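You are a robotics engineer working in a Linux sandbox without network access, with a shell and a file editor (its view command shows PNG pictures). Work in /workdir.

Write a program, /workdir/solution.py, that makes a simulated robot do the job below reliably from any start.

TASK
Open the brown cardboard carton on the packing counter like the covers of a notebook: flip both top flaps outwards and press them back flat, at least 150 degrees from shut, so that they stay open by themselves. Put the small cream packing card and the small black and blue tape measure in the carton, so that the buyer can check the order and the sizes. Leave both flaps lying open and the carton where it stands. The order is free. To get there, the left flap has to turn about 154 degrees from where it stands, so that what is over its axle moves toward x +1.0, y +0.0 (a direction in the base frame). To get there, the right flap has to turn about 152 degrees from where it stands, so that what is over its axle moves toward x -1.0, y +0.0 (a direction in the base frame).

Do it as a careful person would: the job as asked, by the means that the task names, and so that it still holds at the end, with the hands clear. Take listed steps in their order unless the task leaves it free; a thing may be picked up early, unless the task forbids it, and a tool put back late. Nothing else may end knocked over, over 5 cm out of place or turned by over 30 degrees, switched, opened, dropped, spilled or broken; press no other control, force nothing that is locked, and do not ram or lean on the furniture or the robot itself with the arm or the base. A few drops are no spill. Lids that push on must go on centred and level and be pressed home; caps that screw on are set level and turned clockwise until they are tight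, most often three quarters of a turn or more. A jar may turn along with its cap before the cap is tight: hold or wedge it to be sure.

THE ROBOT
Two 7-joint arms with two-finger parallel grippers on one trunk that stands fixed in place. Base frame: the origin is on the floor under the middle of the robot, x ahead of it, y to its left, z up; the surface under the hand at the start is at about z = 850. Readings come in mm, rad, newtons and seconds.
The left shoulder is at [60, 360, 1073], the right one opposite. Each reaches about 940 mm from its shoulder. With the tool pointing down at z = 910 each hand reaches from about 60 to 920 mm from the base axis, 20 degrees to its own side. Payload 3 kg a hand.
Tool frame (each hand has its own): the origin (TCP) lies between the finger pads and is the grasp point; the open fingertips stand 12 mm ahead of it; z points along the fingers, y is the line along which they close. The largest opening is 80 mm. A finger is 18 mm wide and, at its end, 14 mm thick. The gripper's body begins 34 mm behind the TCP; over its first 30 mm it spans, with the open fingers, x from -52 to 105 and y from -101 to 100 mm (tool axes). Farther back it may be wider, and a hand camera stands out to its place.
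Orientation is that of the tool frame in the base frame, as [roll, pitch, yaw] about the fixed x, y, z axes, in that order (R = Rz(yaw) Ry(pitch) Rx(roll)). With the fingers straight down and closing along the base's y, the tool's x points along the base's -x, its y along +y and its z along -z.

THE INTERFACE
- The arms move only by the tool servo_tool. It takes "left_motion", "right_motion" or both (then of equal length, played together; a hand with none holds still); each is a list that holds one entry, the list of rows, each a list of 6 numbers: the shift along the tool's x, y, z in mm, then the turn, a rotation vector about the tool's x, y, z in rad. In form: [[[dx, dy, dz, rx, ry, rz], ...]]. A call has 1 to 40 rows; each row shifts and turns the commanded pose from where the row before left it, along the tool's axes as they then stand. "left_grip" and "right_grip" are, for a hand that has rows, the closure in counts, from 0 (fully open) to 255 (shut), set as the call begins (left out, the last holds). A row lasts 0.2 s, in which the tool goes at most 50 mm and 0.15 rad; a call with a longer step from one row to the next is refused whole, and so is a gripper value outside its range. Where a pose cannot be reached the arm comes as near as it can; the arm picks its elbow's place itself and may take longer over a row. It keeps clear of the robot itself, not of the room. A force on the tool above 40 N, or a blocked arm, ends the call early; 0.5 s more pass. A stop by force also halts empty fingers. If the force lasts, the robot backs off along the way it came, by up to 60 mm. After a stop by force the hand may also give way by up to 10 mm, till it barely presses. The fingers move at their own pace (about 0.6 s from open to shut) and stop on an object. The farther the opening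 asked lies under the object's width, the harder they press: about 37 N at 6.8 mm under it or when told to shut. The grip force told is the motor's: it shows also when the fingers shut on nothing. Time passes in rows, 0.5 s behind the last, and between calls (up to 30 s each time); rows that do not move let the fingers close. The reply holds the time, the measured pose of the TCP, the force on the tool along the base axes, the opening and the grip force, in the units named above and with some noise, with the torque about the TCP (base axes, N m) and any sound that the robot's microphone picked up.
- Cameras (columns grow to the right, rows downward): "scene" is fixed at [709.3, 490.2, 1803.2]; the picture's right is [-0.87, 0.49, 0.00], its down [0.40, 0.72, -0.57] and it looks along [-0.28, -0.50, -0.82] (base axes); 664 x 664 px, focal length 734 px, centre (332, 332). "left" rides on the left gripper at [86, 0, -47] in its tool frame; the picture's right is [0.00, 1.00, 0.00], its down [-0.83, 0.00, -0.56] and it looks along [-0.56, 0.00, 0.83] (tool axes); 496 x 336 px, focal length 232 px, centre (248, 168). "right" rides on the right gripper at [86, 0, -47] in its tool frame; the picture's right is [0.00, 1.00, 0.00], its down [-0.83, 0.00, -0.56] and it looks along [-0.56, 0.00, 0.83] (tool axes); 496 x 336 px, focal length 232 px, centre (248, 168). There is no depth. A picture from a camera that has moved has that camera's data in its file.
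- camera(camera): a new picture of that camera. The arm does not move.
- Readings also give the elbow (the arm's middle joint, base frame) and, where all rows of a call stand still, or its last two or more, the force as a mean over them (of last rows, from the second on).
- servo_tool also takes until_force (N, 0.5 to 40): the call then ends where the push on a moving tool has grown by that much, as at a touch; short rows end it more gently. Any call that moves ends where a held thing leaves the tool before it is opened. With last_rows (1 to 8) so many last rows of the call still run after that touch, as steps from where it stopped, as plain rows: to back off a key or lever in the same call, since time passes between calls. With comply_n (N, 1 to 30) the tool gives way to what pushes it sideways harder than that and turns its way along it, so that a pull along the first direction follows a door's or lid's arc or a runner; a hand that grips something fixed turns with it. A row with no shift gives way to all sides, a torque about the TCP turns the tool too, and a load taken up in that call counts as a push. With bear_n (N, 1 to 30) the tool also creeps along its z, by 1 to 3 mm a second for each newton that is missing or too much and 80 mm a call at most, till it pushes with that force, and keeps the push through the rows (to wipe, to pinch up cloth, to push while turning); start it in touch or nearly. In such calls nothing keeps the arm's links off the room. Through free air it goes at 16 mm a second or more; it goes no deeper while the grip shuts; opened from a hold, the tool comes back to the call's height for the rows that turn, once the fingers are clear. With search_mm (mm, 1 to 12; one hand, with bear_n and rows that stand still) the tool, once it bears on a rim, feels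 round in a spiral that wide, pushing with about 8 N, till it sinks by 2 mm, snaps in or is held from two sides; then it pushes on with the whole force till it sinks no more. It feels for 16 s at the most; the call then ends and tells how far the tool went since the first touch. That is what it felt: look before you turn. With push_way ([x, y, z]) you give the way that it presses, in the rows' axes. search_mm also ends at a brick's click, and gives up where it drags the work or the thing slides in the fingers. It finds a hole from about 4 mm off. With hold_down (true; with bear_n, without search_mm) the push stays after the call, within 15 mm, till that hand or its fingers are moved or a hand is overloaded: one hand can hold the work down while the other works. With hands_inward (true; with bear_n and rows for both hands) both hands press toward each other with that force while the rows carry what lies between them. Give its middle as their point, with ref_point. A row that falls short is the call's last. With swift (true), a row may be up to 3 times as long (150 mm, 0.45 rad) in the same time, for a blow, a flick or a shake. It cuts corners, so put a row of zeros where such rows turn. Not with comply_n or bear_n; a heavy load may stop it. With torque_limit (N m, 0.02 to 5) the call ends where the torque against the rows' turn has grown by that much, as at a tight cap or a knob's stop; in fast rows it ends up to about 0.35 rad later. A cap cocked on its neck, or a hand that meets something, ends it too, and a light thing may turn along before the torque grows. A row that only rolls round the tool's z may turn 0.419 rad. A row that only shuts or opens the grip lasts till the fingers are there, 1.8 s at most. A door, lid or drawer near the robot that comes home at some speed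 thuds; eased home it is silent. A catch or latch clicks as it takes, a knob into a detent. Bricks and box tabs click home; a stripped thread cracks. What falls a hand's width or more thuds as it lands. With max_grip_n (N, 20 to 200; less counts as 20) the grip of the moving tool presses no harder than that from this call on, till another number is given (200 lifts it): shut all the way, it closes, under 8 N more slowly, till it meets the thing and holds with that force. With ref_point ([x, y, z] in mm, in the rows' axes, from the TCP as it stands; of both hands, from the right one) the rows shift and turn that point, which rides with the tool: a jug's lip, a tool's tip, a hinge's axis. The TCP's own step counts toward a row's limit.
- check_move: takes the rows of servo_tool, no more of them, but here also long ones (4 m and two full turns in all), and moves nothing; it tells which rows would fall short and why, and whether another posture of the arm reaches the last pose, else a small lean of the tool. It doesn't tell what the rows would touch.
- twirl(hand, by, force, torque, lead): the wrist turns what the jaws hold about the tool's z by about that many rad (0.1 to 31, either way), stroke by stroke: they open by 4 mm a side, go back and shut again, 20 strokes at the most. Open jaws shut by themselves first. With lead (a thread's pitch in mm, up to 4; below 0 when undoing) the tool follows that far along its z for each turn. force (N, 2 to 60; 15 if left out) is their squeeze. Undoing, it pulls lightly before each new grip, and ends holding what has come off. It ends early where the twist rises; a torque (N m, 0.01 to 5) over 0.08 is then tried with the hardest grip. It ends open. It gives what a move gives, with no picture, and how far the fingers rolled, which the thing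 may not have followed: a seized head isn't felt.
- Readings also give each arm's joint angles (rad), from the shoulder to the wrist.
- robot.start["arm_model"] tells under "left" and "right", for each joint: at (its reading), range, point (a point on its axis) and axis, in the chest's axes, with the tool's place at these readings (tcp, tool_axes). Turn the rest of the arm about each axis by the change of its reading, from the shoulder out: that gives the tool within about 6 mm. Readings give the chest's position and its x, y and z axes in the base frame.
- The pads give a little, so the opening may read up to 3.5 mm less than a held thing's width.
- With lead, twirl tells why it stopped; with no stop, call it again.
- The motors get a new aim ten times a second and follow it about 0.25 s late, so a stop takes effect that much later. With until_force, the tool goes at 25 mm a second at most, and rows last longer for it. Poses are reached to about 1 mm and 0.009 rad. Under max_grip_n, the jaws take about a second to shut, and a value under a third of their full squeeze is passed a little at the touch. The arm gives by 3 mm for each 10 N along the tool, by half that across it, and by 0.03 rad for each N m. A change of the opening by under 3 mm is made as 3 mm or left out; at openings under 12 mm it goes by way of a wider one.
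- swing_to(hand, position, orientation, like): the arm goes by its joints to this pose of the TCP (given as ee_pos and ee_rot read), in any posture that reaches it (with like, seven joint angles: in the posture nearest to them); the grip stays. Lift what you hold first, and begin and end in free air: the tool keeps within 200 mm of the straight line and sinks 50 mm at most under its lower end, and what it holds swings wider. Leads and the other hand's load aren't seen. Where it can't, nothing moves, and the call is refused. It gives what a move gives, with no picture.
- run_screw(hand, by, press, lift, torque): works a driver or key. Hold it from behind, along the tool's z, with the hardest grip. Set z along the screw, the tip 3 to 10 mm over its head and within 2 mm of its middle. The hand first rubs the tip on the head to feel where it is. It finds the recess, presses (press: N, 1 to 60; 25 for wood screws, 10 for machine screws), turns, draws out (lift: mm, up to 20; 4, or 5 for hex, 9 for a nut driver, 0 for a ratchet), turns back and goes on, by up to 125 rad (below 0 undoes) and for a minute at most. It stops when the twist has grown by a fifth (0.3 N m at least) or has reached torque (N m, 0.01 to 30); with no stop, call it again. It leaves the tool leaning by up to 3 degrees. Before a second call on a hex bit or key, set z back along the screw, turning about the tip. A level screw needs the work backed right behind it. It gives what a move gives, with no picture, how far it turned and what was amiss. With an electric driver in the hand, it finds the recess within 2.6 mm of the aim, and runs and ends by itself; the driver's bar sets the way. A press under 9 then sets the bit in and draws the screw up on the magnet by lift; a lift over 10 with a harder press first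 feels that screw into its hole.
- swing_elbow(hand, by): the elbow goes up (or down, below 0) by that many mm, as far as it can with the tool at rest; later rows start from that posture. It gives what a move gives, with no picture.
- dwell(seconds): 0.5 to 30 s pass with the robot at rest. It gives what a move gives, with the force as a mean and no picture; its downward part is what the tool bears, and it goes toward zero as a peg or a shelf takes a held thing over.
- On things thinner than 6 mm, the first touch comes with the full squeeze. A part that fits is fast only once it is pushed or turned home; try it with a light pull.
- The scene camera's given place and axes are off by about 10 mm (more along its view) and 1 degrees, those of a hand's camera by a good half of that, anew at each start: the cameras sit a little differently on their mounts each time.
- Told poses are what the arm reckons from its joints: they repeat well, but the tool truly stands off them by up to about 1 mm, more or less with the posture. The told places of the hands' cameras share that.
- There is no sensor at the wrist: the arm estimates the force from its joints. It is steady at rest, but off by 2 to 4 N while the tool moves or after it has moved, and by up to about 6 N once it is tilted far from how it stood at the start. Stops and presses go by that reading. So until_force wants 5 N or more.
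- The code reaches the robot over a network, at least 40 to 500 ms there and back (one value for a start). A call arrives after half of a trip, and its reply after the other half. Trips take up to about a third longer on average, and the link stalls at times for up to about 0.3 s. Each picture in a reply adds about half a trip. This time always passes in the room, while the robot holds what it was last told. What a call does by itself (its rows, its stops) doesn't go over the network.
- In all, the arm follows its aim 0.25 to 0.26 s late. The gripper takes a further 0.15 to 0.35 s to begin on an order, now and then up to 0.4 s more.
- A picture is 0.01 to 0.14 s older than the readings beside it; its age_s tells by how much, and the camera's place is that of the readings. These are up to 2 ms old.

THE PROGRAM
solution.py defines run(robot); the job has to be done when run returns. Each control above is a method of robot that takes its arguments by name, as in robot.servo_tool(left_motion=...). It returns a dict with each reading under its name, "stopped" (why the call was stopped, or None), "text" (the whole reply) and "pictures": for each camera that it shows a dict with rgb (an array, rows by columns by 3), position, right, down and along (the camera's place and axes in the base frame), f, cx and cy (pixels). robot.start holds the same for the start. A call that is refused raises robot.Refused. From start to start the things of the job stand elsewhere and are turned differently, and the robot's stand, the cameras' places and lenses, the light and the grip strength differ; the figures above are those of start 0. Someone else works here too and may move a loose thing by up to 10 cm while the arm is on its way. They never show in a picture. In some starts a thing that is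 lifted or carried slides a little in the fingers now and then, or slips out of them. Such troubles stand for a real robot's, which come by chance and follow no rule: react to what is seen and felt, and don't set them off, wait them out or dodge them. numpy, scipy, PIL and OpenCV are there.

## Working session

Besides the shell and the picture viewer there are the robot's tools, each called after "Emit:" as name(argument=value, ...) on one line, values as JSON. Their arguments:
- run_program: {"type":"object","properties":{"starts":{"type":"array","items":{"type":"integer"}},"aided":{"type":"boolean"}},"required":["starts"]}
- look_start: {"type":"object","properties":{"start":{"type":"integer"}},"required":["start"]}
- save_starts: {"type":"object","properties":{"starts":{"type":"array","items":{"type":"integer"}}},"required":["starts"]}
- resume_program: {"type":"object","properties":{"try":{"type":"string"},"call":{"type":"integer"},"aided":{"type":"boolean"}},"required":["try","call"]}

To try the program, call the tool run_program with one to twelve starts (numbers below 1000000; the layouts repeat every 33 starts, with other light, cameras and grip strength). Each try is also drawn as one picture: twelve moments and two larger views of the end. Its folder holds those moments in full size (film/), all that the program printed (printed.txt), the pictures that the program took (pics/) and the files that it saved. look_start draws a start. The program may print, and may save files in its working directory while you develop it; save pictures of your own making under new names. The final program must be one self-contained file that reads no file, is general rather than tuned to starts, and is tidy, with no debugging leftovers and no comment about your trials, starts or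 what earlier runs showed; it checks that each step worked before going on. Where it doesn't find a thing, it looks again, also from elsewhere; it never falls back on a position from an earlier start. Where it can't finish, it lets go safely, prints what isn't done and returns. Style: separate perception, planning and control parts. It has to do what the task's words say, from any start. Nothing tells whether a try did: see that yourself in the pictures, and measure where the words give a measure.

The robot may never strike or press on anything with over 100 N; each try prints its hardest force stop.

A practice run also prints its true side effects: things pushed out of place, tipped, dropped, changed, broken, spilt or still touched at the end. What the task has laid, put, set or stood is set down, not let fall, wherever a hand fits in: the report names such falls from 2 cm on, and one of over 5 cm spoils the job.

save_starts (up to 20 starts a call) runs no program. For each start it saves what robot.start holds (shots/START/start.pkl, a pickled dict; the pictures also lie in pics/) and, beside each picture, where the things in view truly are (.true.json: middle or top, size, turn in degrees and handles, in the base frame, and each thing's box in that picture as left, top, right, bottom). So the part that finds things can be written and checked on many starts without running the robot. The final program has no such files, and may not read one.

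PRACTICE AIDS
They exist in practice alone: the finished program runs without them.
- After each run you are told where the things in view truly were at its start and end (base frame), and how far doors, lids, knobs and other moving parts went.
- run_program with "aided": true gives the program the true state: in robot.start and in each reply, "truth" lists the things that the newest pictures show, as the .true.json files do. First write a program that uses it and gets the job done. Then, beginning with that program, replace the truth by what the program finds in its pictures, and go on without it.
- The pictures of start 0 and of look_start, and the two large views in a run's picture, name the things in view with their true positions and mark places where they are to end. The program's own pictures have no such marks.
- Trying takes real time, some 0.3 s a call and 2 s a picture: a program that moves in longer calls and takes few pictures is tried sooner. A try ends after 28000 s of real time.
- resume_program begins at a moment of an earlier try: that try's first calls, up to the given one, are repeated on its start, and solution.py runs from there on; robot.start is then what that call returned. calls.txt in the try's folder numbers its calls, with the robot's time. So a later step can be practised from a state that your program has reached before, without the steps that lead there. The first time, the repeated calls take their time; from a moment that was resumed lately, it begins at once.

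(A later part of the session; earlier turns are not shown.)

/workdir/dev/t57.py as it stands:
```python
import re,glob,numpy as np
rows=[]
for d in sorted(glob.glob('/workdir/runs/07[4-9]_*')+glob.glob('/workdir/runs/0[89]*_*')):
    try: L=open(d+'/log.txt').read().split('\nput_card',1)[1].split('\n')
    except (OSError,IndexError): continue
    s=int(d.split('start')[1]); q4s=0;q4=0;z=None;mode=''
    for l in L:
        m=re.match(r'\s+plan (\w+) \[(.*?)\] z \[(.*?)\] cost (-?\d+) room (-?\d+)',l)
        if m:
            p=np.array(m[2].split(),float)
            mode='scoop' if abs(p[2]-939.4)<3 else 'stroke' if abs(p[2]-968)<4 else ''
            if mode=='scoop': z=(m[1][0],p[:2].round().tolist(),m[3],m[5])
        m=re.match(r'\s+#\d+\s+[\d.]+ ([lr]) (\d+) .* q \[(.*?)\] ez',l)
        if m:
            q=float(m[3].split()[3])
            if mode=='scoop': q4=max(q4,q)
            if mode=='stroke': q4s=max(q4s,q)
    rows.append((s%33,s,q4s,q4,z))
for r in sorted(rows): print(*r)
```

Emit:
run_program(starts=[323,318,329,326,305,310])

```text
start 323: the program ran to its end; ended at 264 s after 131 calls; force stops 0; side effects: none; picture: runs/082_start323/film.png
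truly, at the start (base frame, mm): left flap middle [532.0, 100.0, 952.0], turned to 10.8 degrees (shut 0.0, open 170.0); right flap middle [408.0, 100.0, 954.0], turned to 12.9 degrees (shut 0.0, open 170.0); packing card middle [360.0, -320.0, 850.0], turned -90.0 degrees; unsealed red-marked Brivenn t-shirt carton middle [470.0, 100.0, 895.0], turned -180.0 degrees; tape measure middle [424.0, 371.0, 883.0], turned 163.0 degrees; lid middle [750.0, 200.0, 1060.0], turned -90.0 degrees; bagged t-shirt middle [468.0, 98.0, 917.0]; bagged t-shirt middle [469.0, 101.0, 892.0]; rubber stamp middle [530.0, -230.0, 889.0], turned -90.0 degrees; water bottle middle [750.0, 200.0, 956.0], turned -90.0 degrees; tumbler middle [750.0, 320.0, 896.0], turned -90.0 degrees; iron plug middle [835.0, 540.0, 1050.0], turned -90.0 degrees; ink pad middle [710.0, -220.0, 858.0], turned -90.0 degrees; pen pot middle [760.0, 460.0, 899.0], turned -90.0 degrees; tape dispenser middle [760.0, -20.0, 886.0], turned -90.0 degrees
truly, at the end (base frame, mm): left flap middle [646.0, 100.0, 954.0], turned to 167.1 degrees (shut 0.0, open 170.0); right flap middle [297.0, 100.0, 954.0], turned to 167.2 degrees (shut 0.0, open 170.0); packing card middle [439.0, -65.0, 888.0], turned 0.0 degrees; unsealed red-marked Brivenn t-shirt carton middle [472.0, 100.0, 895.0], turned -180.0 degrees; tape measure middle [470.0, 263.0, 887.0], turned 0.0 degrees; rubber stamp middle [530.0, -230.0, 889.0], turned -90.0 degrees
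truly, parts that move: left flap turns from 0 (shut) to 170 (open) degrees: 10.8 at the start, 2.4 to 167.1 on the way, 167.1 at the end; right flap turns from 0 (shut) to 170 (open) degrees: 12.9 at the start, 12.9 to 167.2 on the way, 167.2 at the end; cash box key turns from 0 (shut) to 90 (open) degrees: 0 at the start, 0 to 0 on the way, 0 at the end; cash box lid turns from 0 (shut) to 105 (open) degrees: -0 at the start, -0 to -0 on the way, -0 at the end; top packing counter drawer slides from 0 (shut) to 488 (open) mm: 0 at the start, 0 to 0 on the way, 0 at the end
put the tape measure in: it has slipped out of the fingers
Done.

start 318: the program ran to its end; ended at 271 s after 117 calls; force stops 0; side effects: none; picture: runs/082_start318/film.png
truly, at the start (base frame, mm): left flap middle [621.0, 97.0, 952.0], turned to 10.8 degrees (shut 0.0, open 170.0); right flap middle [502.0, 60.0, 954.0], turned to 12.9 degrees (shut 0.0, open 170.0); packing card middle [410.0, -320.0, 850.0], turned -90.0 degrees; unsealed red-marked Brivenn t-shirt carton middle [562.0, 78.0, 895.0], turned -163.0 degrees; tape measure middle [440.0, 402.0, 883.0], turned -117.0 degrees; rubber stamp middle [580.0, -230.0, 889.0], turned -90.0 degrees; bagged t-shirt middle [561.0, 76.0, 917.0]; lid middle [800.0, 200.0, 1060.0], turned -90.0 degrees; bagged t-shirt middle [561.0, 79.0, 892.0]; bagged t-shirt middle [561.0, 81.0, 867.0]; ink pad middle [760.0, -220.0, 858.0], turned -90.0 degrees
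truly, at the end (base frame, mm): left flap middle [731.0, 130.0, 955.0], turned to 165.6 degrees (shut 0.0, open 170.0); right flap middle [397.0, 26.0, 953.0], turned to 167.9 degrees (shut 0.0, open 170.0); packing card middle [609.0, -80.0, 888.0], turned 17.0 degrees; unsealed red-marked Brivenn t-shirt carton middle [564.0, 78.0, 895.0], turned -163.0 degrees; tape measure middle [516.0, 233.0, 887.0], turned -163.0 degrees; rubber stamp middle [580.0, -230.0, 889.0], turned -90.0 degrees; lid middle [800.0, 200.0, 1060.0], turned -90.0 degrees
truly, parts that move: left flap turns from 0 (shut) to 170 (open) degrees: 10.8 at the start, 3.4 to 165.6 on the way, 165.6 at the end; right flap turns from 0 (shut) to 170 (open) degrees: 12.9 at the start, 12.9 to 167.9 on the way, 167.9 at the end; cash box key turns from 0 (shut) to 90 (open) degrees: 0 at the start, 0 to 0 on the way, 0 at the end; cash box lid turns from 0 (shut) to 105 (open) degrees: -0 at the start, -0 to -0 on the way, -0 at the end; top packing counter drawer slides from 0 (shut) to 488 (open) mm: 0 at the start, 0 to 0 on the way, 0 at the end
Done.

start 329: the program ran to its end; ended at 406 s after 189 calls; force stops 0; side effects: none; picture: runs/082_start329/film.png
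truly, at the start (base frame, mm): left flap middle [532.0, 50.0, 952.0], turned to 10.8 degrees (shut 0.0, open 170.0); right flap middle [408.0, 50.0, 954.0], turned to 12.9 degrees (shut 0.0, open 170.0); packing card middle [360.0, -370.0, 850.0], turned -90.0 degrees; unsealed red-marked Brivenn t-shirt carton middle [470.0, 50.0, 895.0], turned -180.0 degrees; tape measure middle [455.0, 297.0, 883.0], turned -12.0 degrees; lid middle [750.0, 150.0, 1060.0], turned -90.0 degrees; bagged t-shirt middle [468.0, 48.0, 917.0]; water bottle middle [750.0, 150.0, 956.0], turned -90.0 degrees; tumbler middle [750.0, 270.0, 896.0], turned -90.0 degrees; bagged t-shirt middle [469.0, 51.0, 892.0]; iron plug middle [835.0, 490.0, 1050.0], turned -90.0 degrees; pen pot middle [760.0, 410.0, 899.0], turned -90.0 degrees; bagged t-shirt middle [470.0, 53.0, 867.0]; rubber stamp middle [530.0, -280.0, 889.0], turned -90.0 degrees; iron cord middle [774.0, 524.0, 901.0]
truly, at the end (base frame, mm): left flap middle [646.0, 50.0, 955.0], turned to 166.0 degrees (shut 0.0, open 170.0); right flap middle [296.0, 50.0, 953.0], turned to 168.3 degrees (shut 0.0, open 170.0); packing card middle [476.0, -115.0, 888.0], turned 0.0 degrees; unsealed red-marked Brivenn t-shirt carton middle [472.0, 50.0, 895.0], turned -180.0 degrees; tape measure middle [472.0, 214.0, 887.0], turned 1.0 degrees; rubber stamp middle [530.0, -280.0, 889.0], turned -90.0 degrees
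truly, parts that move: left flap turns from 0 (shut) to 170 (open) degrees: 10.8 at the start, 1.6 to 166 on the way, 166 at the end; right flap turns from 0 (shut) to 170 (open) degrees: 12.9 at the start, 12.9 to 168.3 on the way, 168.3 at the end; cash box key turns from 0 (shut) to 90 (open) degrees: 0 at the start, 0 to 0 on the way, 0 at the end; cash box lid turns from 0 (shut) to 105 (open) degrees: -0 at the start, -0 to -0 on the way, -0 at the end; top packing counter drawer slides from 0 (shut) to 488 (open) mm: 0 at the start, 0 to 0 on the way, 0 at the end
put the tape measure in: the tape is not where it was
put the tape measure in: it has slipped out of the fingers
put the tape measure in: it has slipped out of the fingers
put the tape measure in: it has slipped out of the fingers
Done.

start 326: the program ran to its end; ended at 264 s after 133 calls; force stops 0; side effects: none; picture: runs/082_start326/film.png
truly, at the start (base frame, mm): left flap middle [510.0, 8.0, 952.0], turned to 10.8 degrees (shut 0.0, open 170.0); right flap middle [387.0, 22.0, 954.0], turned to 12.9 degrees (shut 0.0, open 170.0); packing card middle [360.0, -370.0, 850.0], turned -90.0 degrees; unsealed red-marked Brivenn t-shirt carton middle [449.0, 15.0, 895.0], turned 173.0 degrees; tape measure middle [650.0, 270.0, 883.0], turned 29.0 degrees; lid middle [750.0, 150.0, 1060.0], turned -90.0 degrees; water bottle middle [750.0, 150.0, 956.0], turned -90.0 degrees; rubber stamp middle [530.0, -280.0, 889.0], turned -90.0 degrees; bagged t-shirt middle [447.0, 13.0, 917.0]; bagged t-shirt middle [448.0, 16.0, 892.0]; tumbler middle [750.0, 270.0, 896.0], turned -90.0 degrees; ink pad middle [710.0, -270.0, 858.0], turned -90.0 degrees; cash box key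 middle [606.0, -509.0, 886.0], turned to 0.0 degrees (shut 0.0, open 90.0); cash box lid middle [691.0, -510.0, 913.0], turned to -0.0 degrees (shut 0.0, open 105.0); pen pot middle [760.0, 410.0, 899.0], turned -90.0 degrees; iron plug middle [835.0, 490.0, 1050.0], turned -90.0 degrees
truly, at the end (base frame, mm): left flap middle [622.0, -5.0, 955.0], turned to 165.8 degrees (shut 0.0, open 170.0); right flap middle [275.0, 36.0, 953.0], turned to 167.8 degrees (shut 0.0, open 170.0); packing card middle [434.0, -149.0, 888.0], turned -7.0 degrees; unsealed red-marked Brivenn t-shirt carton middle [449.0, 16.0, 895.0], turned 173.0 degrees; tape measure middle [466.0, 177.0, 887.0], turned 174.0 degrees; rubber stamp middle [530.0, -280.0, 889.0], turned -90.0 degrees
truly, parts that move: left flap turns from 0 (shut) to 170 (open) degrees: 10.8 at the start, 2.2 to 165.8 on the way, 165.8 at the end; right flap turns from 0 (shut) to 170 (open) degrees: 12.9 at the start, 12.9 to 167.8 on the way, 167.8 at the end; cash box key turns from 0 (shut) to 90 (open) degrees: 0 at the start, 0 to 0 on the way, 0 at the end; cash box lid turns from 0 (shut) to 105 (open) degrees: -0 at the start, -0 to -0 on the way, -0 at the end; top packing counter drawer slides from 0 (shut) to 488 (open) mm: 0 at the start, 0 to 0 on the way, 0 at the end
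put the card in: the card is not where it was
Done.

start 305: the program ran to its end; ended at 293 s after 138 calls; force stops 0; side effects: none; picture: runs/082_start305/film.png
truly, at the start (base frame, mm): left flap middle [492.0, 30.0, 952.0], turned to 10.8 degrees (shut 0.0, open 170.0); right flap middle [406.0, 119.0, 954.0], turned to 12.9 degrees (shut 0.0, open 170.0); packing card middle [360.0, -370.0, 850.0], turned -90.0 degrees; unsealed red-marked Brivenn t-shirt carton middle [449.0, 74.0, 895.0], turned 134.0 degrees; tape measure middle [640.0, 385.0, 883.0], turned -116.0 degrees; lid middle [750.0, 150.0, 1060.0], turned -90.0 degrees; iron plug middle [835.0, 490.0, 1050.0], turned -90.0 degrees; water bottle middle [750.0, 150.0, 956.0], turned -90.0 degrees; pen pot middle [760.0, 410.0, 899.0], turned -90.0 degrees; tumbler middle [750.0, 270.0, 896.0], turned -90.0 degrees; rubber stamp middle [530.0, -280.0, 889.0], turned -90.0 degrees; bagged t-shirt middle [446.0, 74.0, 917.0]; ink pad middle [710.0, -270.0, 858.0], turned -90.0 degrees; iron cord middle [774.0, 525.0, 901.0]; tape dispenser middle [760.0, -70.0, 886.0], turned -90.0 degrees
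truly, at the end (base frame, mm): left flap middle [572.0, -54.0, 955.0], turned to 165.9 degrees (shut 0.0, open 170.0); right flap middle [329.0, 199.0, 951.0], turned to 169.7 degrees (shut 0.0, open 170.0); packing card middle [334.0, -44.0, 888.0], turned -46.0 degrees; unsealed red-marked Brivenn t-shirt carton middle [451.0, 72.0, 895.0], turned 134.0 degrees; tape measure middle [566.0, 184.0, 887.0], turned 132.0 degrees
truly, parts that move: left flap turns from 0 (shut) to 170 (open) degrees: 10.8 at the start, 2.1 to 165.9 on the way, 165.9 at the end; right flap turns from 0 (shut) to 170 (open) degrees: 12.9 at the start, 12.9 to 169.7 on the way, 169.7 at the end; cash box key turns from 0 (shut) to 90 (open) degrees: 0 at the start, 0 to 0 on the way, 0 at the end; cash box lid turns from 0 (shut) to 105 (open) degrees: -0 at the start, -0 to -0 on the way, -0 at the end; iron heat dial turns from 0 (shut) to 270 (open) degrees: 0 at the start, 0 to 0 on the way, 0 at the end; top packing counter drawer slides from 0 (shut) to 488 (open) mm: 0 at the start, 0 to 0 on the way, 0 at the end
Done.

start 310: the program ran to its end; ended at 281 s after 135 calls; force stops 0; side effects: none; picture: runs/082_start310/film.png
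truly, at the start (base frame, mm): left flap middle [639.0, 33.0, 952.0], turned to 10.8 degrees (shut 0.0, open 170.0); right flap middle [518.0, 4.0, 954.0], turned to 12.9 degrees (shut 0.0, open 170.0); packing card middle [410.0, -370.0, 850.0], turned -90.0 degrees; unsealed red-marked Brivenn t-shirt carton middle [579.0, 18.0, 895.0], turned -167.0 degrees; tape measure middle [409.0, 377.0, 883.0], turned -135.0 degrees; lid middle [800.0, 150.0, 1060.0], turned -90.0 degrees; rubber stamp middle [580.0, -280.0, 889.0], turned -90.0 degrees; bagged t-shirt middle [578.0, 16.0, 917.0]; ink pad middle [760.0, -270.0, 858.0], turned -90.0 degrees; iron plug middle [885.0, 490.0, 1050.0], turned -90.0 degrees; bagged t-shirt middle [578.0, 19.0, 892.0]; water bottle middle [800.0, 150.0, 956.0], turned -90.0 degrees; tumbler middle [800.0, 270.0, 896.0], turned -90.0 degrees; bagged t-shirt middle [579.0, 21.0, 867.0]
truly, at the end (base frame, mm): left flap middle [750.0, 59.0, 954.0], turned to 166.5 degrees (shut 0.0, open 170.0); right flap middle [409.0, -22.0, 952.0], turned to 169.1 degrees (shut 0.0, open 170.0); packing card middle [591.0, -136.0, 892.0], turned 13.0 degrees; unsealed red-marked Brivenn t-shirt carton middle [580.0, 18.0, 895.0], turned -167.0 degrees; tape measure middle [541.0, 177.0, 887.0], turned -166.0 degrees; rubber stamp middle [580.0, -280.0, 889.0], turned -90.0 degrees; lid middle [821.0, 157.0, 1060.0], turned -90.0 degrees
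truly, parts that move: left flap turns from 0 (shut) to 170 (open) degrees: 10.8 at the start, 3.8 to 166.5 on the way, 166.5 at the end; right flap turns from 0 (shut) to 170 (open) degrees: 12.9 at the start, 12.9 to 169.1 on the way, 169.1 at the end; cash box key turns from 0 (shut) to 90 (open) degrees: 0 at the start, 0 to 0 on the way, 0 at the end; cash box lid turns from 0 (shut) to 105 (open) degrees: -0 at the start, -0 to -0 on the way, -0 at the end; top packing counter drawer slides from 0 (shut) to 488 (open) mm: 0 at the start, 0 to 0 on the way, 0 at the end
Done.
```

```bash
cd /workdir; python3 dev/scan.py 082; python3 dev/t57.py 2>&1 | tail -8; grep -n -i -E "put_tape|SETBACK|slipped|find_tape" runs/082_start329/log.txt | cut -c1-220 | head -60
```

```text
082_start305 L8 F-1l c20 r40 | F1r c10 r40 | Tl c364 r14 | Tl c83 r10 | Cr c127 r5
082_start310 L13 Bl c3 r40 | F-1l c44 r40 | F1l c31 r40 | Tl c117 r7 | Cr c119 r6
082_start318 L21 F-1l c43 r40 | F1l c31 r38 | Tl c76 r10 | Cr c237 r4
082_start323 L26 F-1l c36 r40 | F1r c30 r40 | Tl c78 r18!it has slipped out of the fi | Tl c137 r4 | Cr c125 r5
082_start326 L29 F-1l c38 r40 | F1r c28 r40 | Tl c199 r11 chk1 tw=2.8 | Cr c71 r6!the card is not where it was | Cr c135 r4
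082_start329 L32 F-1l c38 r40 | F1r c32 r40 | Tl c118 r13!the tape is not where it was | Tl c144 r13!it has slipped out of the fi | Tl c98 r6!it has slipped out of the fi | Tl c117 r10!it has slipped out of the fi | Cr c115 r6 | Tl c74 r10
27 291 2.6 2.9 ('r', [315.0, -528.0], '0.63, 0.64, -0.44', '11')
28 292 2.5 2.8 ('r', [314.0, -142.0], '0.71, -0.5, -0.5', '23')
29 293 2.9 3.0 ('r', [216.0, -497.0], '0.57, 0.72, -0.4', '5')
29 326 2.9 3.0 ('r', [218.0, -494.0], '0.56, 0.73, -0.4', '4')
30 294 2.6 2.8 ('r', [364.0, -546.0], '0.71, 0.5, -0.5', '22')
31 295 2.8 2.8 ('r', [267.0, -126.0], '0.71, -0.5, -0.5', '16')
32 296 2.9 3.0 ('r', [220.0, -507.0], '0.54, 0.74, -0.4', '4')
32 329 2.9 3.0 ('r', [215.0, -497.0], '0.58, 0.71, -0.4', '7')
4:    [3] find_tape 12 [456.3 295.6 883.5] 168 True 12.8s
20:    [6] find_tape 2 [456.3 295.6 883.5] 168 True 4.1s
38:    [11] find_tape 2 [456.3 295.6 883.5] 168 True 3.0s
41:put_tape
44:    [14] find_tape 1 [454.5 296.  883.5] 172 True 0.8s
48:    [15] find_tape 1 None 0.8s
49:  SETBACK the tape is not where it was
55:    [17] find_tape 2 [457.3 293.5 883.5] 165 True 1.1s
58:put_tape
61:    [20] find_tape 1 [454.4 296.2 883.5] 171 True 0.3s
64:    [21] find_tape 1 [454.8 297.2 883.5] 172 True 0.4s
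68:    [22] find_tape 1 [454.9 297.3 883.5] 168 True 0.7s
71:  SETBACK it has slipped out of the fingers
76:    [24] find_tape 2 [455.6 304.8 883.5] 161 True 1.0s
79:put_tape
82:    [27] find_tape 1 [453.1 308.6 883.5] 163 True 0.3s
86:    [28] find_tape 1 [453.1 310.1 883.5] 160 True 0.6s
89:  SETBACK it has slipped out of the fingers
94:    [30] find_tape 2 [455.8 302.7 883.5] 160 True 1.2s
97:put_tape
100:    [33] find_tape 1 [452.8 305.9 883.5] 167 True 0.3s
104:    [34] find_tape 1 [453.2 307.3 883.5] 163 True 0.1s
109:  SETBACK it has slipped out of the fingers
114:    [36] find_tape 2 [482.2 330.9 883.5] 156 True 1.2s
178:    [52] find_tape 2 [482.2 331.1 883.5] 156 True 0.2s
180:put_tape
183:    [54] find_tape 1 [480.5 332.6 883.5] 155 True 0.1s
187:    [55] find_tape 1 [479.6 332.7 883.5] 155 True 0.1s
196:    [56] find_tape 1 [471.5 211.8 886.5] -0 True 0.0s
```

View /workdir/runs/082_start329/film.png

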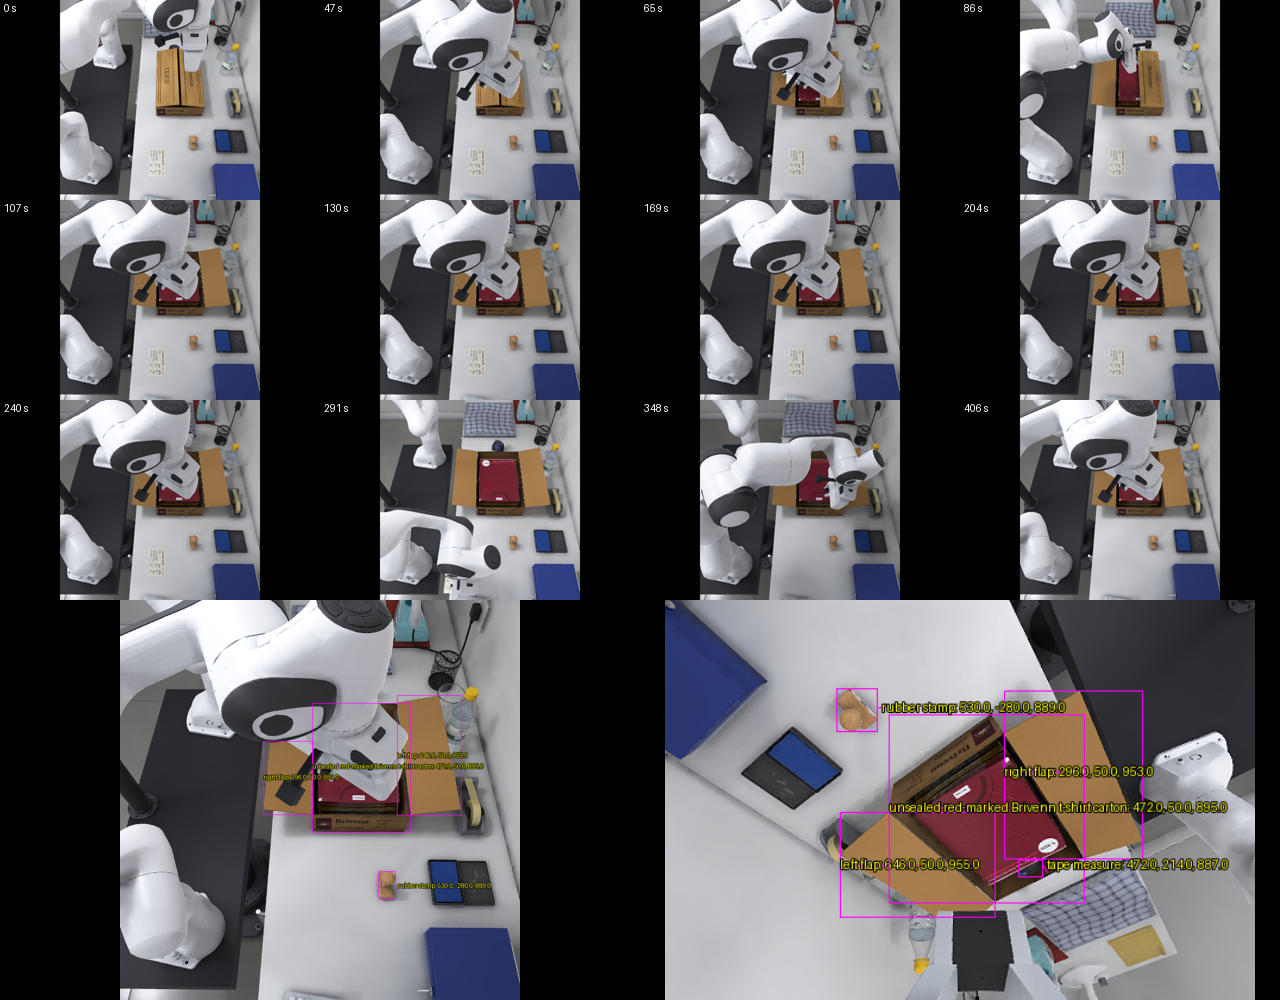

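```bash
cd /workdir; sed -n 41,112p runs/082_start329/log.txt | cut -c1-260; sed -n 180,197p runs/082_start329/log.txt | cut -c1-260
```

```text
put_tape
    plan left [459.7 310.8 965.4] z [-0.04, -0.2, -0.98] cost 116 room 13 open 80 15.1s
      #47 120.3 l 22 [460.8 310.3 965.4] F [-0.3, 0.2, 1.5] w 80.0 q [-0.3 -0.3  0.4  2.6  0.4  0.8  1.1] ez 1398.0 
    [14] find_tape 1 [454.5 296.  883.5] 172 True 0.8s
    plan left [456.7 311.4 965.4] z [-0.03, -0.21, -0.98] cost 118 room 13 open 80 10.9s
      #50 126.6 l 1 [457.3 311.2 965.5] F [2.0, -0.3, -0.8] w 80.0 q [-0.3 -0.3  0.4  2.7  0.4  0.8  1.2] ez 1398.0 
      #51 130.5 l 6 [454.4 296.3 892.4] F [1.3, 0.3, 1.2] w 80.0 q [-0.3 -0.1  0.4  2.7  0.5  0.6  1.2] ez 1393.9 
    [15] find_tape 1 None 0.8s
  SETBACK the tape is not where it was
      #53 133.8 l 7 [453.6 300.2 971.5] F [0.1, -0.3, -2.1] w 80.0 q [-0.3 -0.3  0.4  2.7  0.4  0.8  1.2] ez 1397.0 
      #55 139.4 l 22 [ 386.7  345.6 1293.8] F [-1.0, -0.9, -2.4] w 80.0 q [ 0.1 -0.6 -0.1  2.1  0.   1.8 -0.9] ez 1376.8 
      #56 141.5 l 3 [ 386.8  345.8 1293.7] F [-1.8, -1.1, -2.2] w 0.0 q [ 0.1 -0.6 -0.1  2.1  0.   1.8 -0.9] ez 1376.8 
take_stock
    [16] find_carton 2 [471.5  48.8  -0.  164.  167.2] 0.2s
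    [17] find_tape 2 [457.3 293.5 883.5] 165 True 1.1s
    [18] find_card 2 [ 359.9 -370.9  850.5] 0  0.1s
    [19] find_bottle 2 [750.4 143.2] true None 0.1s
put_tape
    plan left [461.4 308.6 965.4] z [-0.05, -0.2, -0.98] cost 115 room 13 open 80 6.4s
      #60 153.6 l 22 [461.6 307.7 965.3] F [0.7, -0.2, 0.5] w 80.0 q [-0.3 -0.3  0.4  2.6  0.4  0.8  1.1] ez 1398.1 
    [20] find_tape 1 [454.4 296.2 883.5] 171 True 0.3s
    plan left [458.2 321.6 966.5] z [-0.05, -0.34, -0.94] cost 144 room 26 open 80 5.6s
      #63 159.3 l 2 [457.8 321.2 967.1] F [0.5, -1.6, -1.2] w 80.0 q [-0.3 -0.3  0.3  2.6  0.5  0.9  1. ] ez 1398.9 
    [21] find_tape 1 [454.8 297.2 883.5] 172 True 0.4s
    plan left [458.6 322.6 966.5] z [-0.05, -0.34, -0.94] cost 144 room 26 open 80 6.6s
      #66 165.6 l 1 [458.8 322.3 966.1] F [0.6, -1.8, 0.5] w 80.0 q [-0.3 -0.2  0.3  2.6  0.5  0.9  1. ] ez 1398.9 
      #67 169.4 l 5 [454.7 297.2 896.1] F [-0.4, 0.7, 1.1] w 80.0 q [-0.2 -0.1  0.3  2.7  0.6  0.7  1. ] ez 1394.0 
    [22] find_tape 1 [454.9 297.3 883.5] 168 True 0.7s
      #69 173.6 l 3 [454.3 297.4 896.4] F [0.5, 0.9, 1.3] w 69.8 q [-0.2 -0.1  0.3  2.7  0.6  0.7  1. ] ez 1394.1 
      #70 175.1 l 6 [457.3 312.9 945.1] F [1.2, 0.2, -0.4] w 60.0 q [-0.3 -0.2  0.3  2.7  0.6  0.8  1. ] ez 1399.0 stopped in row 5 (left hand): the held thing left the tool; the commanded pose is now the measured one
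  SETBACK it has slipped out of the fingers
      #71 177.3 l 7 [ 457.7  319.7 1024. ] F [0.5, 1.0, -2.1] w 0.0 q [-0.3 -0.4  0.3  2.6  0.5  1.1  1.1] ez 1397.1 
      #73 182.8 l 22 [ 388.2  345.2 1294.7] F [-0.9, -0.1, -0.8] w 0.0 q [ 0.1 -0.6 -0.1  2.1  0.   1.8 -0.9] ez 1378.0 
take_stock
    [23] find_carton 2 [471.5  48.7  -0.  163.8 166.9] 0.2s
    [24] find_tape 2 [455.6 304.8 883.5] 161 True 1.0s
    [25] find_card 2 [ 360.  -370.7  850.5] -0  0.1s
    [26] find_bottle 2 [749.7 143.4] true None 0.1s
put_tape
    plan left [450.6 290.1 973.4] z [0.07, 0.2, -0.98] cost 98 room 6 open 80 6.2s
      #77 193.4 l 14 [449.9 289.7 972.6] F [0.7, 0.8, 0.0] w 80.0 q [ 0.3 -0.3 -0.   2.7 -0.3  0.8 -1.4] ez 1399.1 
    [27] find_tape 1 [453.1 308.6 883.5] 163 True 0.3s
    plan left [448.5 293.7 965.4] z [0.06, 0.2, -0.98] cost 71 room 8 open 80 8.0s
      #80 199.7 l 1 [449.3 293.4 966. ] F [0.2, 0.0, -0.4] w 80.0 q [ 0.3 -0.3 -0.   2.7 -0.3  0.8 -1.4] ez 1399.2 
      #81 203.5 l 6 [452.7 309.3 891.6] F [-2.0, 0.4, 1.6] w 80.0 q [ 0.2 -0.1 -0.1  2.7 -0.5  0.5 -1.3] ez 1395.1 
    [28] find_tape 1 [453.1 310.1 883.5] 160 True 0.6s
      #83 207.1 l 3 [452.8 309.1 891.9] F [-2.0, 0.0, 1.8] w 71.2 q [ 0.2 -0.1 -0.1  2.7 -0.5  0.5 -1.3] ez 1396.1 
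      #84 208.8 l 6 [450.6 299.1 944.7] F [0.2, 1.4, -3.3] w 19.4 q [ 0.2 -0.2 -0.   2.7 -0.3  0.7 -1.4] ez 1399.9 stopped in row 5 (left hand): the held thing left the tool; the commanded pose is now the measured one
  SETBACK it has slipped out of the fingers
      #85 211.1 l 7 [ 448.9  295.6 1024. ] F [-0.9, 1.7, -0.4] w 0.0 q [ 0.3 -0.4 -0.   2.6 -0.3  0.9 -1.5] ez 1395.1 
      #87 214.2 l 10 [ 387.3  345.3 1294.7] F [-1.5, 0.6, 0.5] w 0.0 q [ 0.1 -0.6 -0.1  2.1  0.   1.8 -0.9] ez 1377.1 
take_stock
    [29] find_carton 2 [471.6  48.7  -0.  163.8 167.1] 0.1s
    [30] find_tape 2 [455.8 302.7 883.5] 160 True 1.2s
    [31] find_card 2 [ 360.2 -370.9  850.5] 0  0.1s
    [32] find_bottle 2 [751.1 142.2] true None 0.1s
put_tape
    plan left [461.1 317.4 965.4] z [-0.07, -0.2, -0.98] cost 114 room 13 open 80 6.5s
      #91 226.4 l 22 [460.5 317.4 964.9] F [1.3, 1.6, -0.2] w 80.0 q [-0.3 -0.2  0.3  2.6  0.4  0.9  1. ] ez 1399.0 
    [33] find_tape 1 [452.8 305.9 883.5] 167 True 0.3s
    plan left [456.3 321.1 965.4] z [-0.05, -0.2, -0.98] cost 117 room 14 open 80 6.2s
      #94 232.4 l 1 [456.4 321.1 965.7] F [0.5, -1.4, -0.5] w 80.0 q [-0.3 -0.3  0.3  2.6  0.4  0.8  1.1] ez 1399.2 
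      #95 236.2 l 6 [452.6 305.3 891.5] F [-0.6, 1.2, 0.3] w 80.0 q [-0.2 -0.1  0.3  2.7  0.4  0.6  1.1] ez 1393.9 
    [34] find_tape 1 [453.2 307.3 883.5] 163 True 0.1s
      #97 239.7 l 3 [452.7 305.3 891.5] F [-0.6, 1.2, 0.3] w 71.6 q [-0.2 -0.1  0.3  2.7  0.4  0.6  1.1] ez 1393.9 
      #98 241.7 l 6 [456.4 321.5 967. ] F [0.2, 0.3, -2.8] w 64.2 q [-0.3 -0.3  0.3  2.6  0.4  0.8  1.1] ez 1399.1 
    plan left [ 471.7  206.7 1036. ] z [0.0, 0.21, -0.98] cost 44 room 10 open 80 0.5s
      #100 242.8 l 29 [456.  321.8 968.3] F [1.2, 0.3, -1.6] w 0.0 q [-0.3 -0.3  0.3  2.6  0.4  0.8  1.1] ez 1399.1 stopped in row 1 (left hand): the held thing left the tool; the commanded pose is now the measured one
  SETBACK it has slipped out of the fingers
      #101 245.0 l 7 [ 456.5  325.7 1047.4] F [0.3, 0.1, -0.7] w 0.0 q [-0.3 -0.4  0.3  2.5  0.3  1.1  1.1] ez 1394.0 
      #103 250.6 l 22 [ 387.4  345.6 1294.7] F [-1.1, 0.3, 0.5] w 0.0 q [ 0.2 -0.6 -0.1  2.1 -0.   1.8 -0.9] ez 1376.2 
take_stock
put_tape
    plan left [475.9 316.9 965.4] z [0.08, 0.19, -0.98] cost 74 room 27 open 80 9.6s
      #170 365.9 l 14 [474.9 317.7 965.6] F [-0.5, 1.4, -0.8] w 80.0 q [ 0.3 -0.2 -0.2  2.7 -0.4  0.7 -1.5] ez 1399.1 
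    [54] find_tape 1 [480.5 332.6 883.5] 155 True 0.1s
    plan left [473.9 318.4 965.4] z [0.09, 0.19, -0.98] cost 74 room 26 open 80 8.1s
      #173 373.0 l 1 [473.9 318.9 965.3] F [-0.6, -1.0, -0.3] w 80.0 q [ 0.3 -0.3 -0.2  2.7 -0.4  0.7 -1.6] ez 1398.9 
      #174 376.8 l 5 [481.  331.9 891.4] F [-2.1, 0.2, 1.3] w 80.0 q [ 0.3 -0.  -0.2  2.7 -0.5  0.5 -1.5] ez 1392.1 
    [55] find_tape 1 [479.6 332.7 883.5] 155 True 0.1s
      #176 379.3 l 3 [481.  331.8 891.5] F [-3.0, -0.2, 1.3] w 71.4 q [ 0.3 -0.  -0.2  2.7 -0.5  0.5 -1.5] ez 1392.1 
      #177 381.4 l 6 [473.  318.4 965.1] F [-1.8, 2.1, -4.1] w 71.4 q [ 0.3 -0.3 -0.2  2.7 -0.4  0.7 -1.6] ez 1399.0 
    plan left [ 471.5  206.8 1036. ] z [0.0, 0.21, -0.98] cost 19 room 10 open 80 0.5s
      #179 384.1 l 8 [ 471.1  206.7 1036.6] F [-3.2, 1.4, -1.6] w 71.4 q [ 0.4 -0.2  0.   2.4 -0.2  1.1 -1. ] ez 1400.0 
      #180 389.3 l 22 [471.2 212.6 934.7] F [-0.4, 0.9, -3.8] w 71.4 q [ 0.4 -0.1  0.   2.5 -0.3  0.8 -1. ] ez 1394.1 
      #181 394.6 l 21 [472.  212.7 895.9] F [-1.5, 1.0, -1.8] w 71.4 q [ 0.4  0.   0.   2.5 -0.3  0.7 -0.9] ez 1387.0 stopped in row 21 (left hand): the force on the tool changed by as much as was asked; the commanded pose now l
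      #182 396.4 l 3 [472.  212.7 896. ] F [-2.1, 0.7, 0.9] w 80.0 q [ 0.4  0.   0.   2.5 -0.3  0.7 -0.9] ez 1387.0 
      #183 399.2 l 10 [ 472.   205.3 1035.8] F [0.3, 2.1, -1.1] w 80.0 q [ 0.4 -0.2  0.   2.4 -0.2  1.1 -1. ] ez 1399.0 
    [56] find_tape 1 [471.5 211.8 886.5] -0 True 0.0s
      #186 402.9 l 10 [ 387.3  346.1 1294.6] F [-1.3, 0.2, -1.2] w 80.0 q [ 0.2 -0.6 -0.1  2.1 -0.   1.8 -0.9] ez 1375.9 
```

```bash
cd /workdir; cat dev/src/30_control.py; grep -n -E "slipped|leaves|left the" -r runs/082_start329/calls.txt | head
```

```text
# ======================================================================================
# Control
# ======================================================================================

FAST, SLOW, GENTLE = 40.0, 15.0, 5.0    # mm a row
GUARD = 12.0                            # N; a push that ends a move near things


def rows_along(path, step, angle):
    poses = path[:1] + in_steps(path, step, angle)
    return [[float(value) for value in (*a.local(b.position), *a.turn_to(b))] for a, b in zip(poses, poses[1:])]


def grip_counts(opening):
    return int(round(255 * (1 - opening / WIDE)))


class Arms:
    """The two arms and their cameras."""

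    def __init__(self, robot):
        self.robot, self.state = robot, robot.start
        self.lenses = {hand: Lens() for hand in HANDS}
        chest = np.array(robot.start["chest position"])
        self.shoulders = {hand: chest + robot.start["arm_model"][hand]["point"][0] for hand in HANDS}

    def pose(self, hand):
        return Pose(np.array(self.state[hand + "_ee_pos"], float),
                    Rotation.from_euler("xyz", self.state[hand + "_ee_rot"]).as_matrix())

    def opening(self, hand):
        return float(self.state[hand + "_gripper_width"])

    def wound_up(self, hand):
        """Whether the shoulder's joints have turned against each other, which takes the first one near its end."""
        return abs(self.state[hand + "_joint angles"][2]) > 0.6

    def view(self, hand, reply):
        return View(reply["pictures"][hand], hand, self.opening(hand), self.lenses[hand])

    def look(self, hand):
        return self.view(hand, self.robot.camera(camera=hand))

    def can_follow(self, hand, path):
        rows = rows_along([self.pose(hand)] + path, 1000.0, 2.0)
        try:
            return "would fall short" not in self.robot.check_move(**{hand + "_motion": [rows]})["text"]
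        except self.robot.Refused:
            return False

    def servo(self, **arguments):
        """One call of the servo; gives why it was stopped, or None."""
        try:
            self.state = self.robot.servo_tool(**arguments)
        except self.robot.Refused as refusal:
            raise Setback(f"a move was refused: {refusal}") from refusal
        if "left the tool" in (self.state["stopped"] or ""):
            raise Lost("it has slipped out of the fingers")
        return self.state["stopped"]

    def feel(self, hand, path, step, opening=None, **options):
        """Follow a path as far as the tool gets; gives why it was stopped, or None."""
        rows = rows_along([self.pose(hand)] + path, step, 0.13)
        if opening is not None:
            options[hand + "_grip"] = grip_counts(opening)
        for first in range(0, len(rows), 40):
            stopped = self.servo(**{hand + "_motion": [rows[first:first + 40]]}, **options)
            if stopped:
                return stopped
        return None

    def move(self, hand, path, step=FAST, opening=None, **options):
        stopped = self.feel(hand, path, step, opening, **options)
        if stopped or self.pose(hand).distance(path[-1]) > 15:
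            raise Setback(stopped or f"the {hand} hand fell short")

    def retrace(self, hand, path):
        """Go back along a path, if the hand has stopped somewhere on it."""
        poses = path[:1] + in_steps(path, 8.0, 0.13)
        distances = [pose.distance(self.pose(hand)) for pose in poses]
        if min(distances) < 25:
            self.feel(hand, poses[np.argmin(distances)::-1], 10.0)

    def move_both(self, goals):
        """Take both hands, with shut fingers, straight to poses in free air, as near as they get."""
        rows = {hand: rows_along([self.pose(hand), goal], FAST, 0.13)[:40] for hand, goal in goals.items()}
        count = max(len(part) for part in rows.values())
        self.servo(**{hand + "_motion": [part + [[0.0] * 6] * (count - len(part))] for hand, part in rows.items()},
                   **{hand + "_grip": grip_counts(SHUT) for hand in goals})

    def swing(self, hand, goal):
        """Go by the joints, into a posture like the one at the start, but with the last joint amid its range."""
        model, orientation = self.robot.start["arm_model"][hand], Rotation.from_matrix(goal.axes).as_euler("xyz")
        like = [float(angle) for angle in (*model["at"][:-1], np.mean(model["range"][-1]))]
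        try:
            self.state = self.robot.swing_to(hand=hand, position=goal.position.tolist(),
                                             orientation=orientation.tolist(), like=like)
        except self.robot.Refused as refusal:
            raise Setback(f"a swing was refused: {refusal}") from refusal

    def grip(self, hand, opening):
        self.servo(**{hand + "_motion": [[[0.0] * 6] * 3], hand + "_grip": grip_counts(opening)})

    def drag(self, hand, start, path, force):
        """From `start`, just above a surface: press down on it, and keep pressing along a path."""
        push = {"bear_n": force, "push_way": (-UP @ start.axes).tolist()}
        stopped = self.servo(**{hand + "_motion": [[[0.0] * 6] * 6]}, **push)
        sunk = (self.pose(hand).position - start.position) * UP
        if stopped or abs(sunk[2]) > 12:
            raise Setback(stopped or "the fingers did not bear on the card")
        self.move(hand, [pose.shifted(sunk) for pose in path], 8.0, **push)

    def set_down(self, hand, goal):
        """Lower what the hand holds till it touches, which is expected at `goal`, a little below."""
        for _ in range(4):
            before = self.pose(hand).position[2]
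            self.feel(hand, [goal.shifted(-6 * UP)], 2.0, until_force=6)
            height = self.pose(hand).position[2]
            if height < goal.position[2] + 2 or height > before - 1.5:
                return
```

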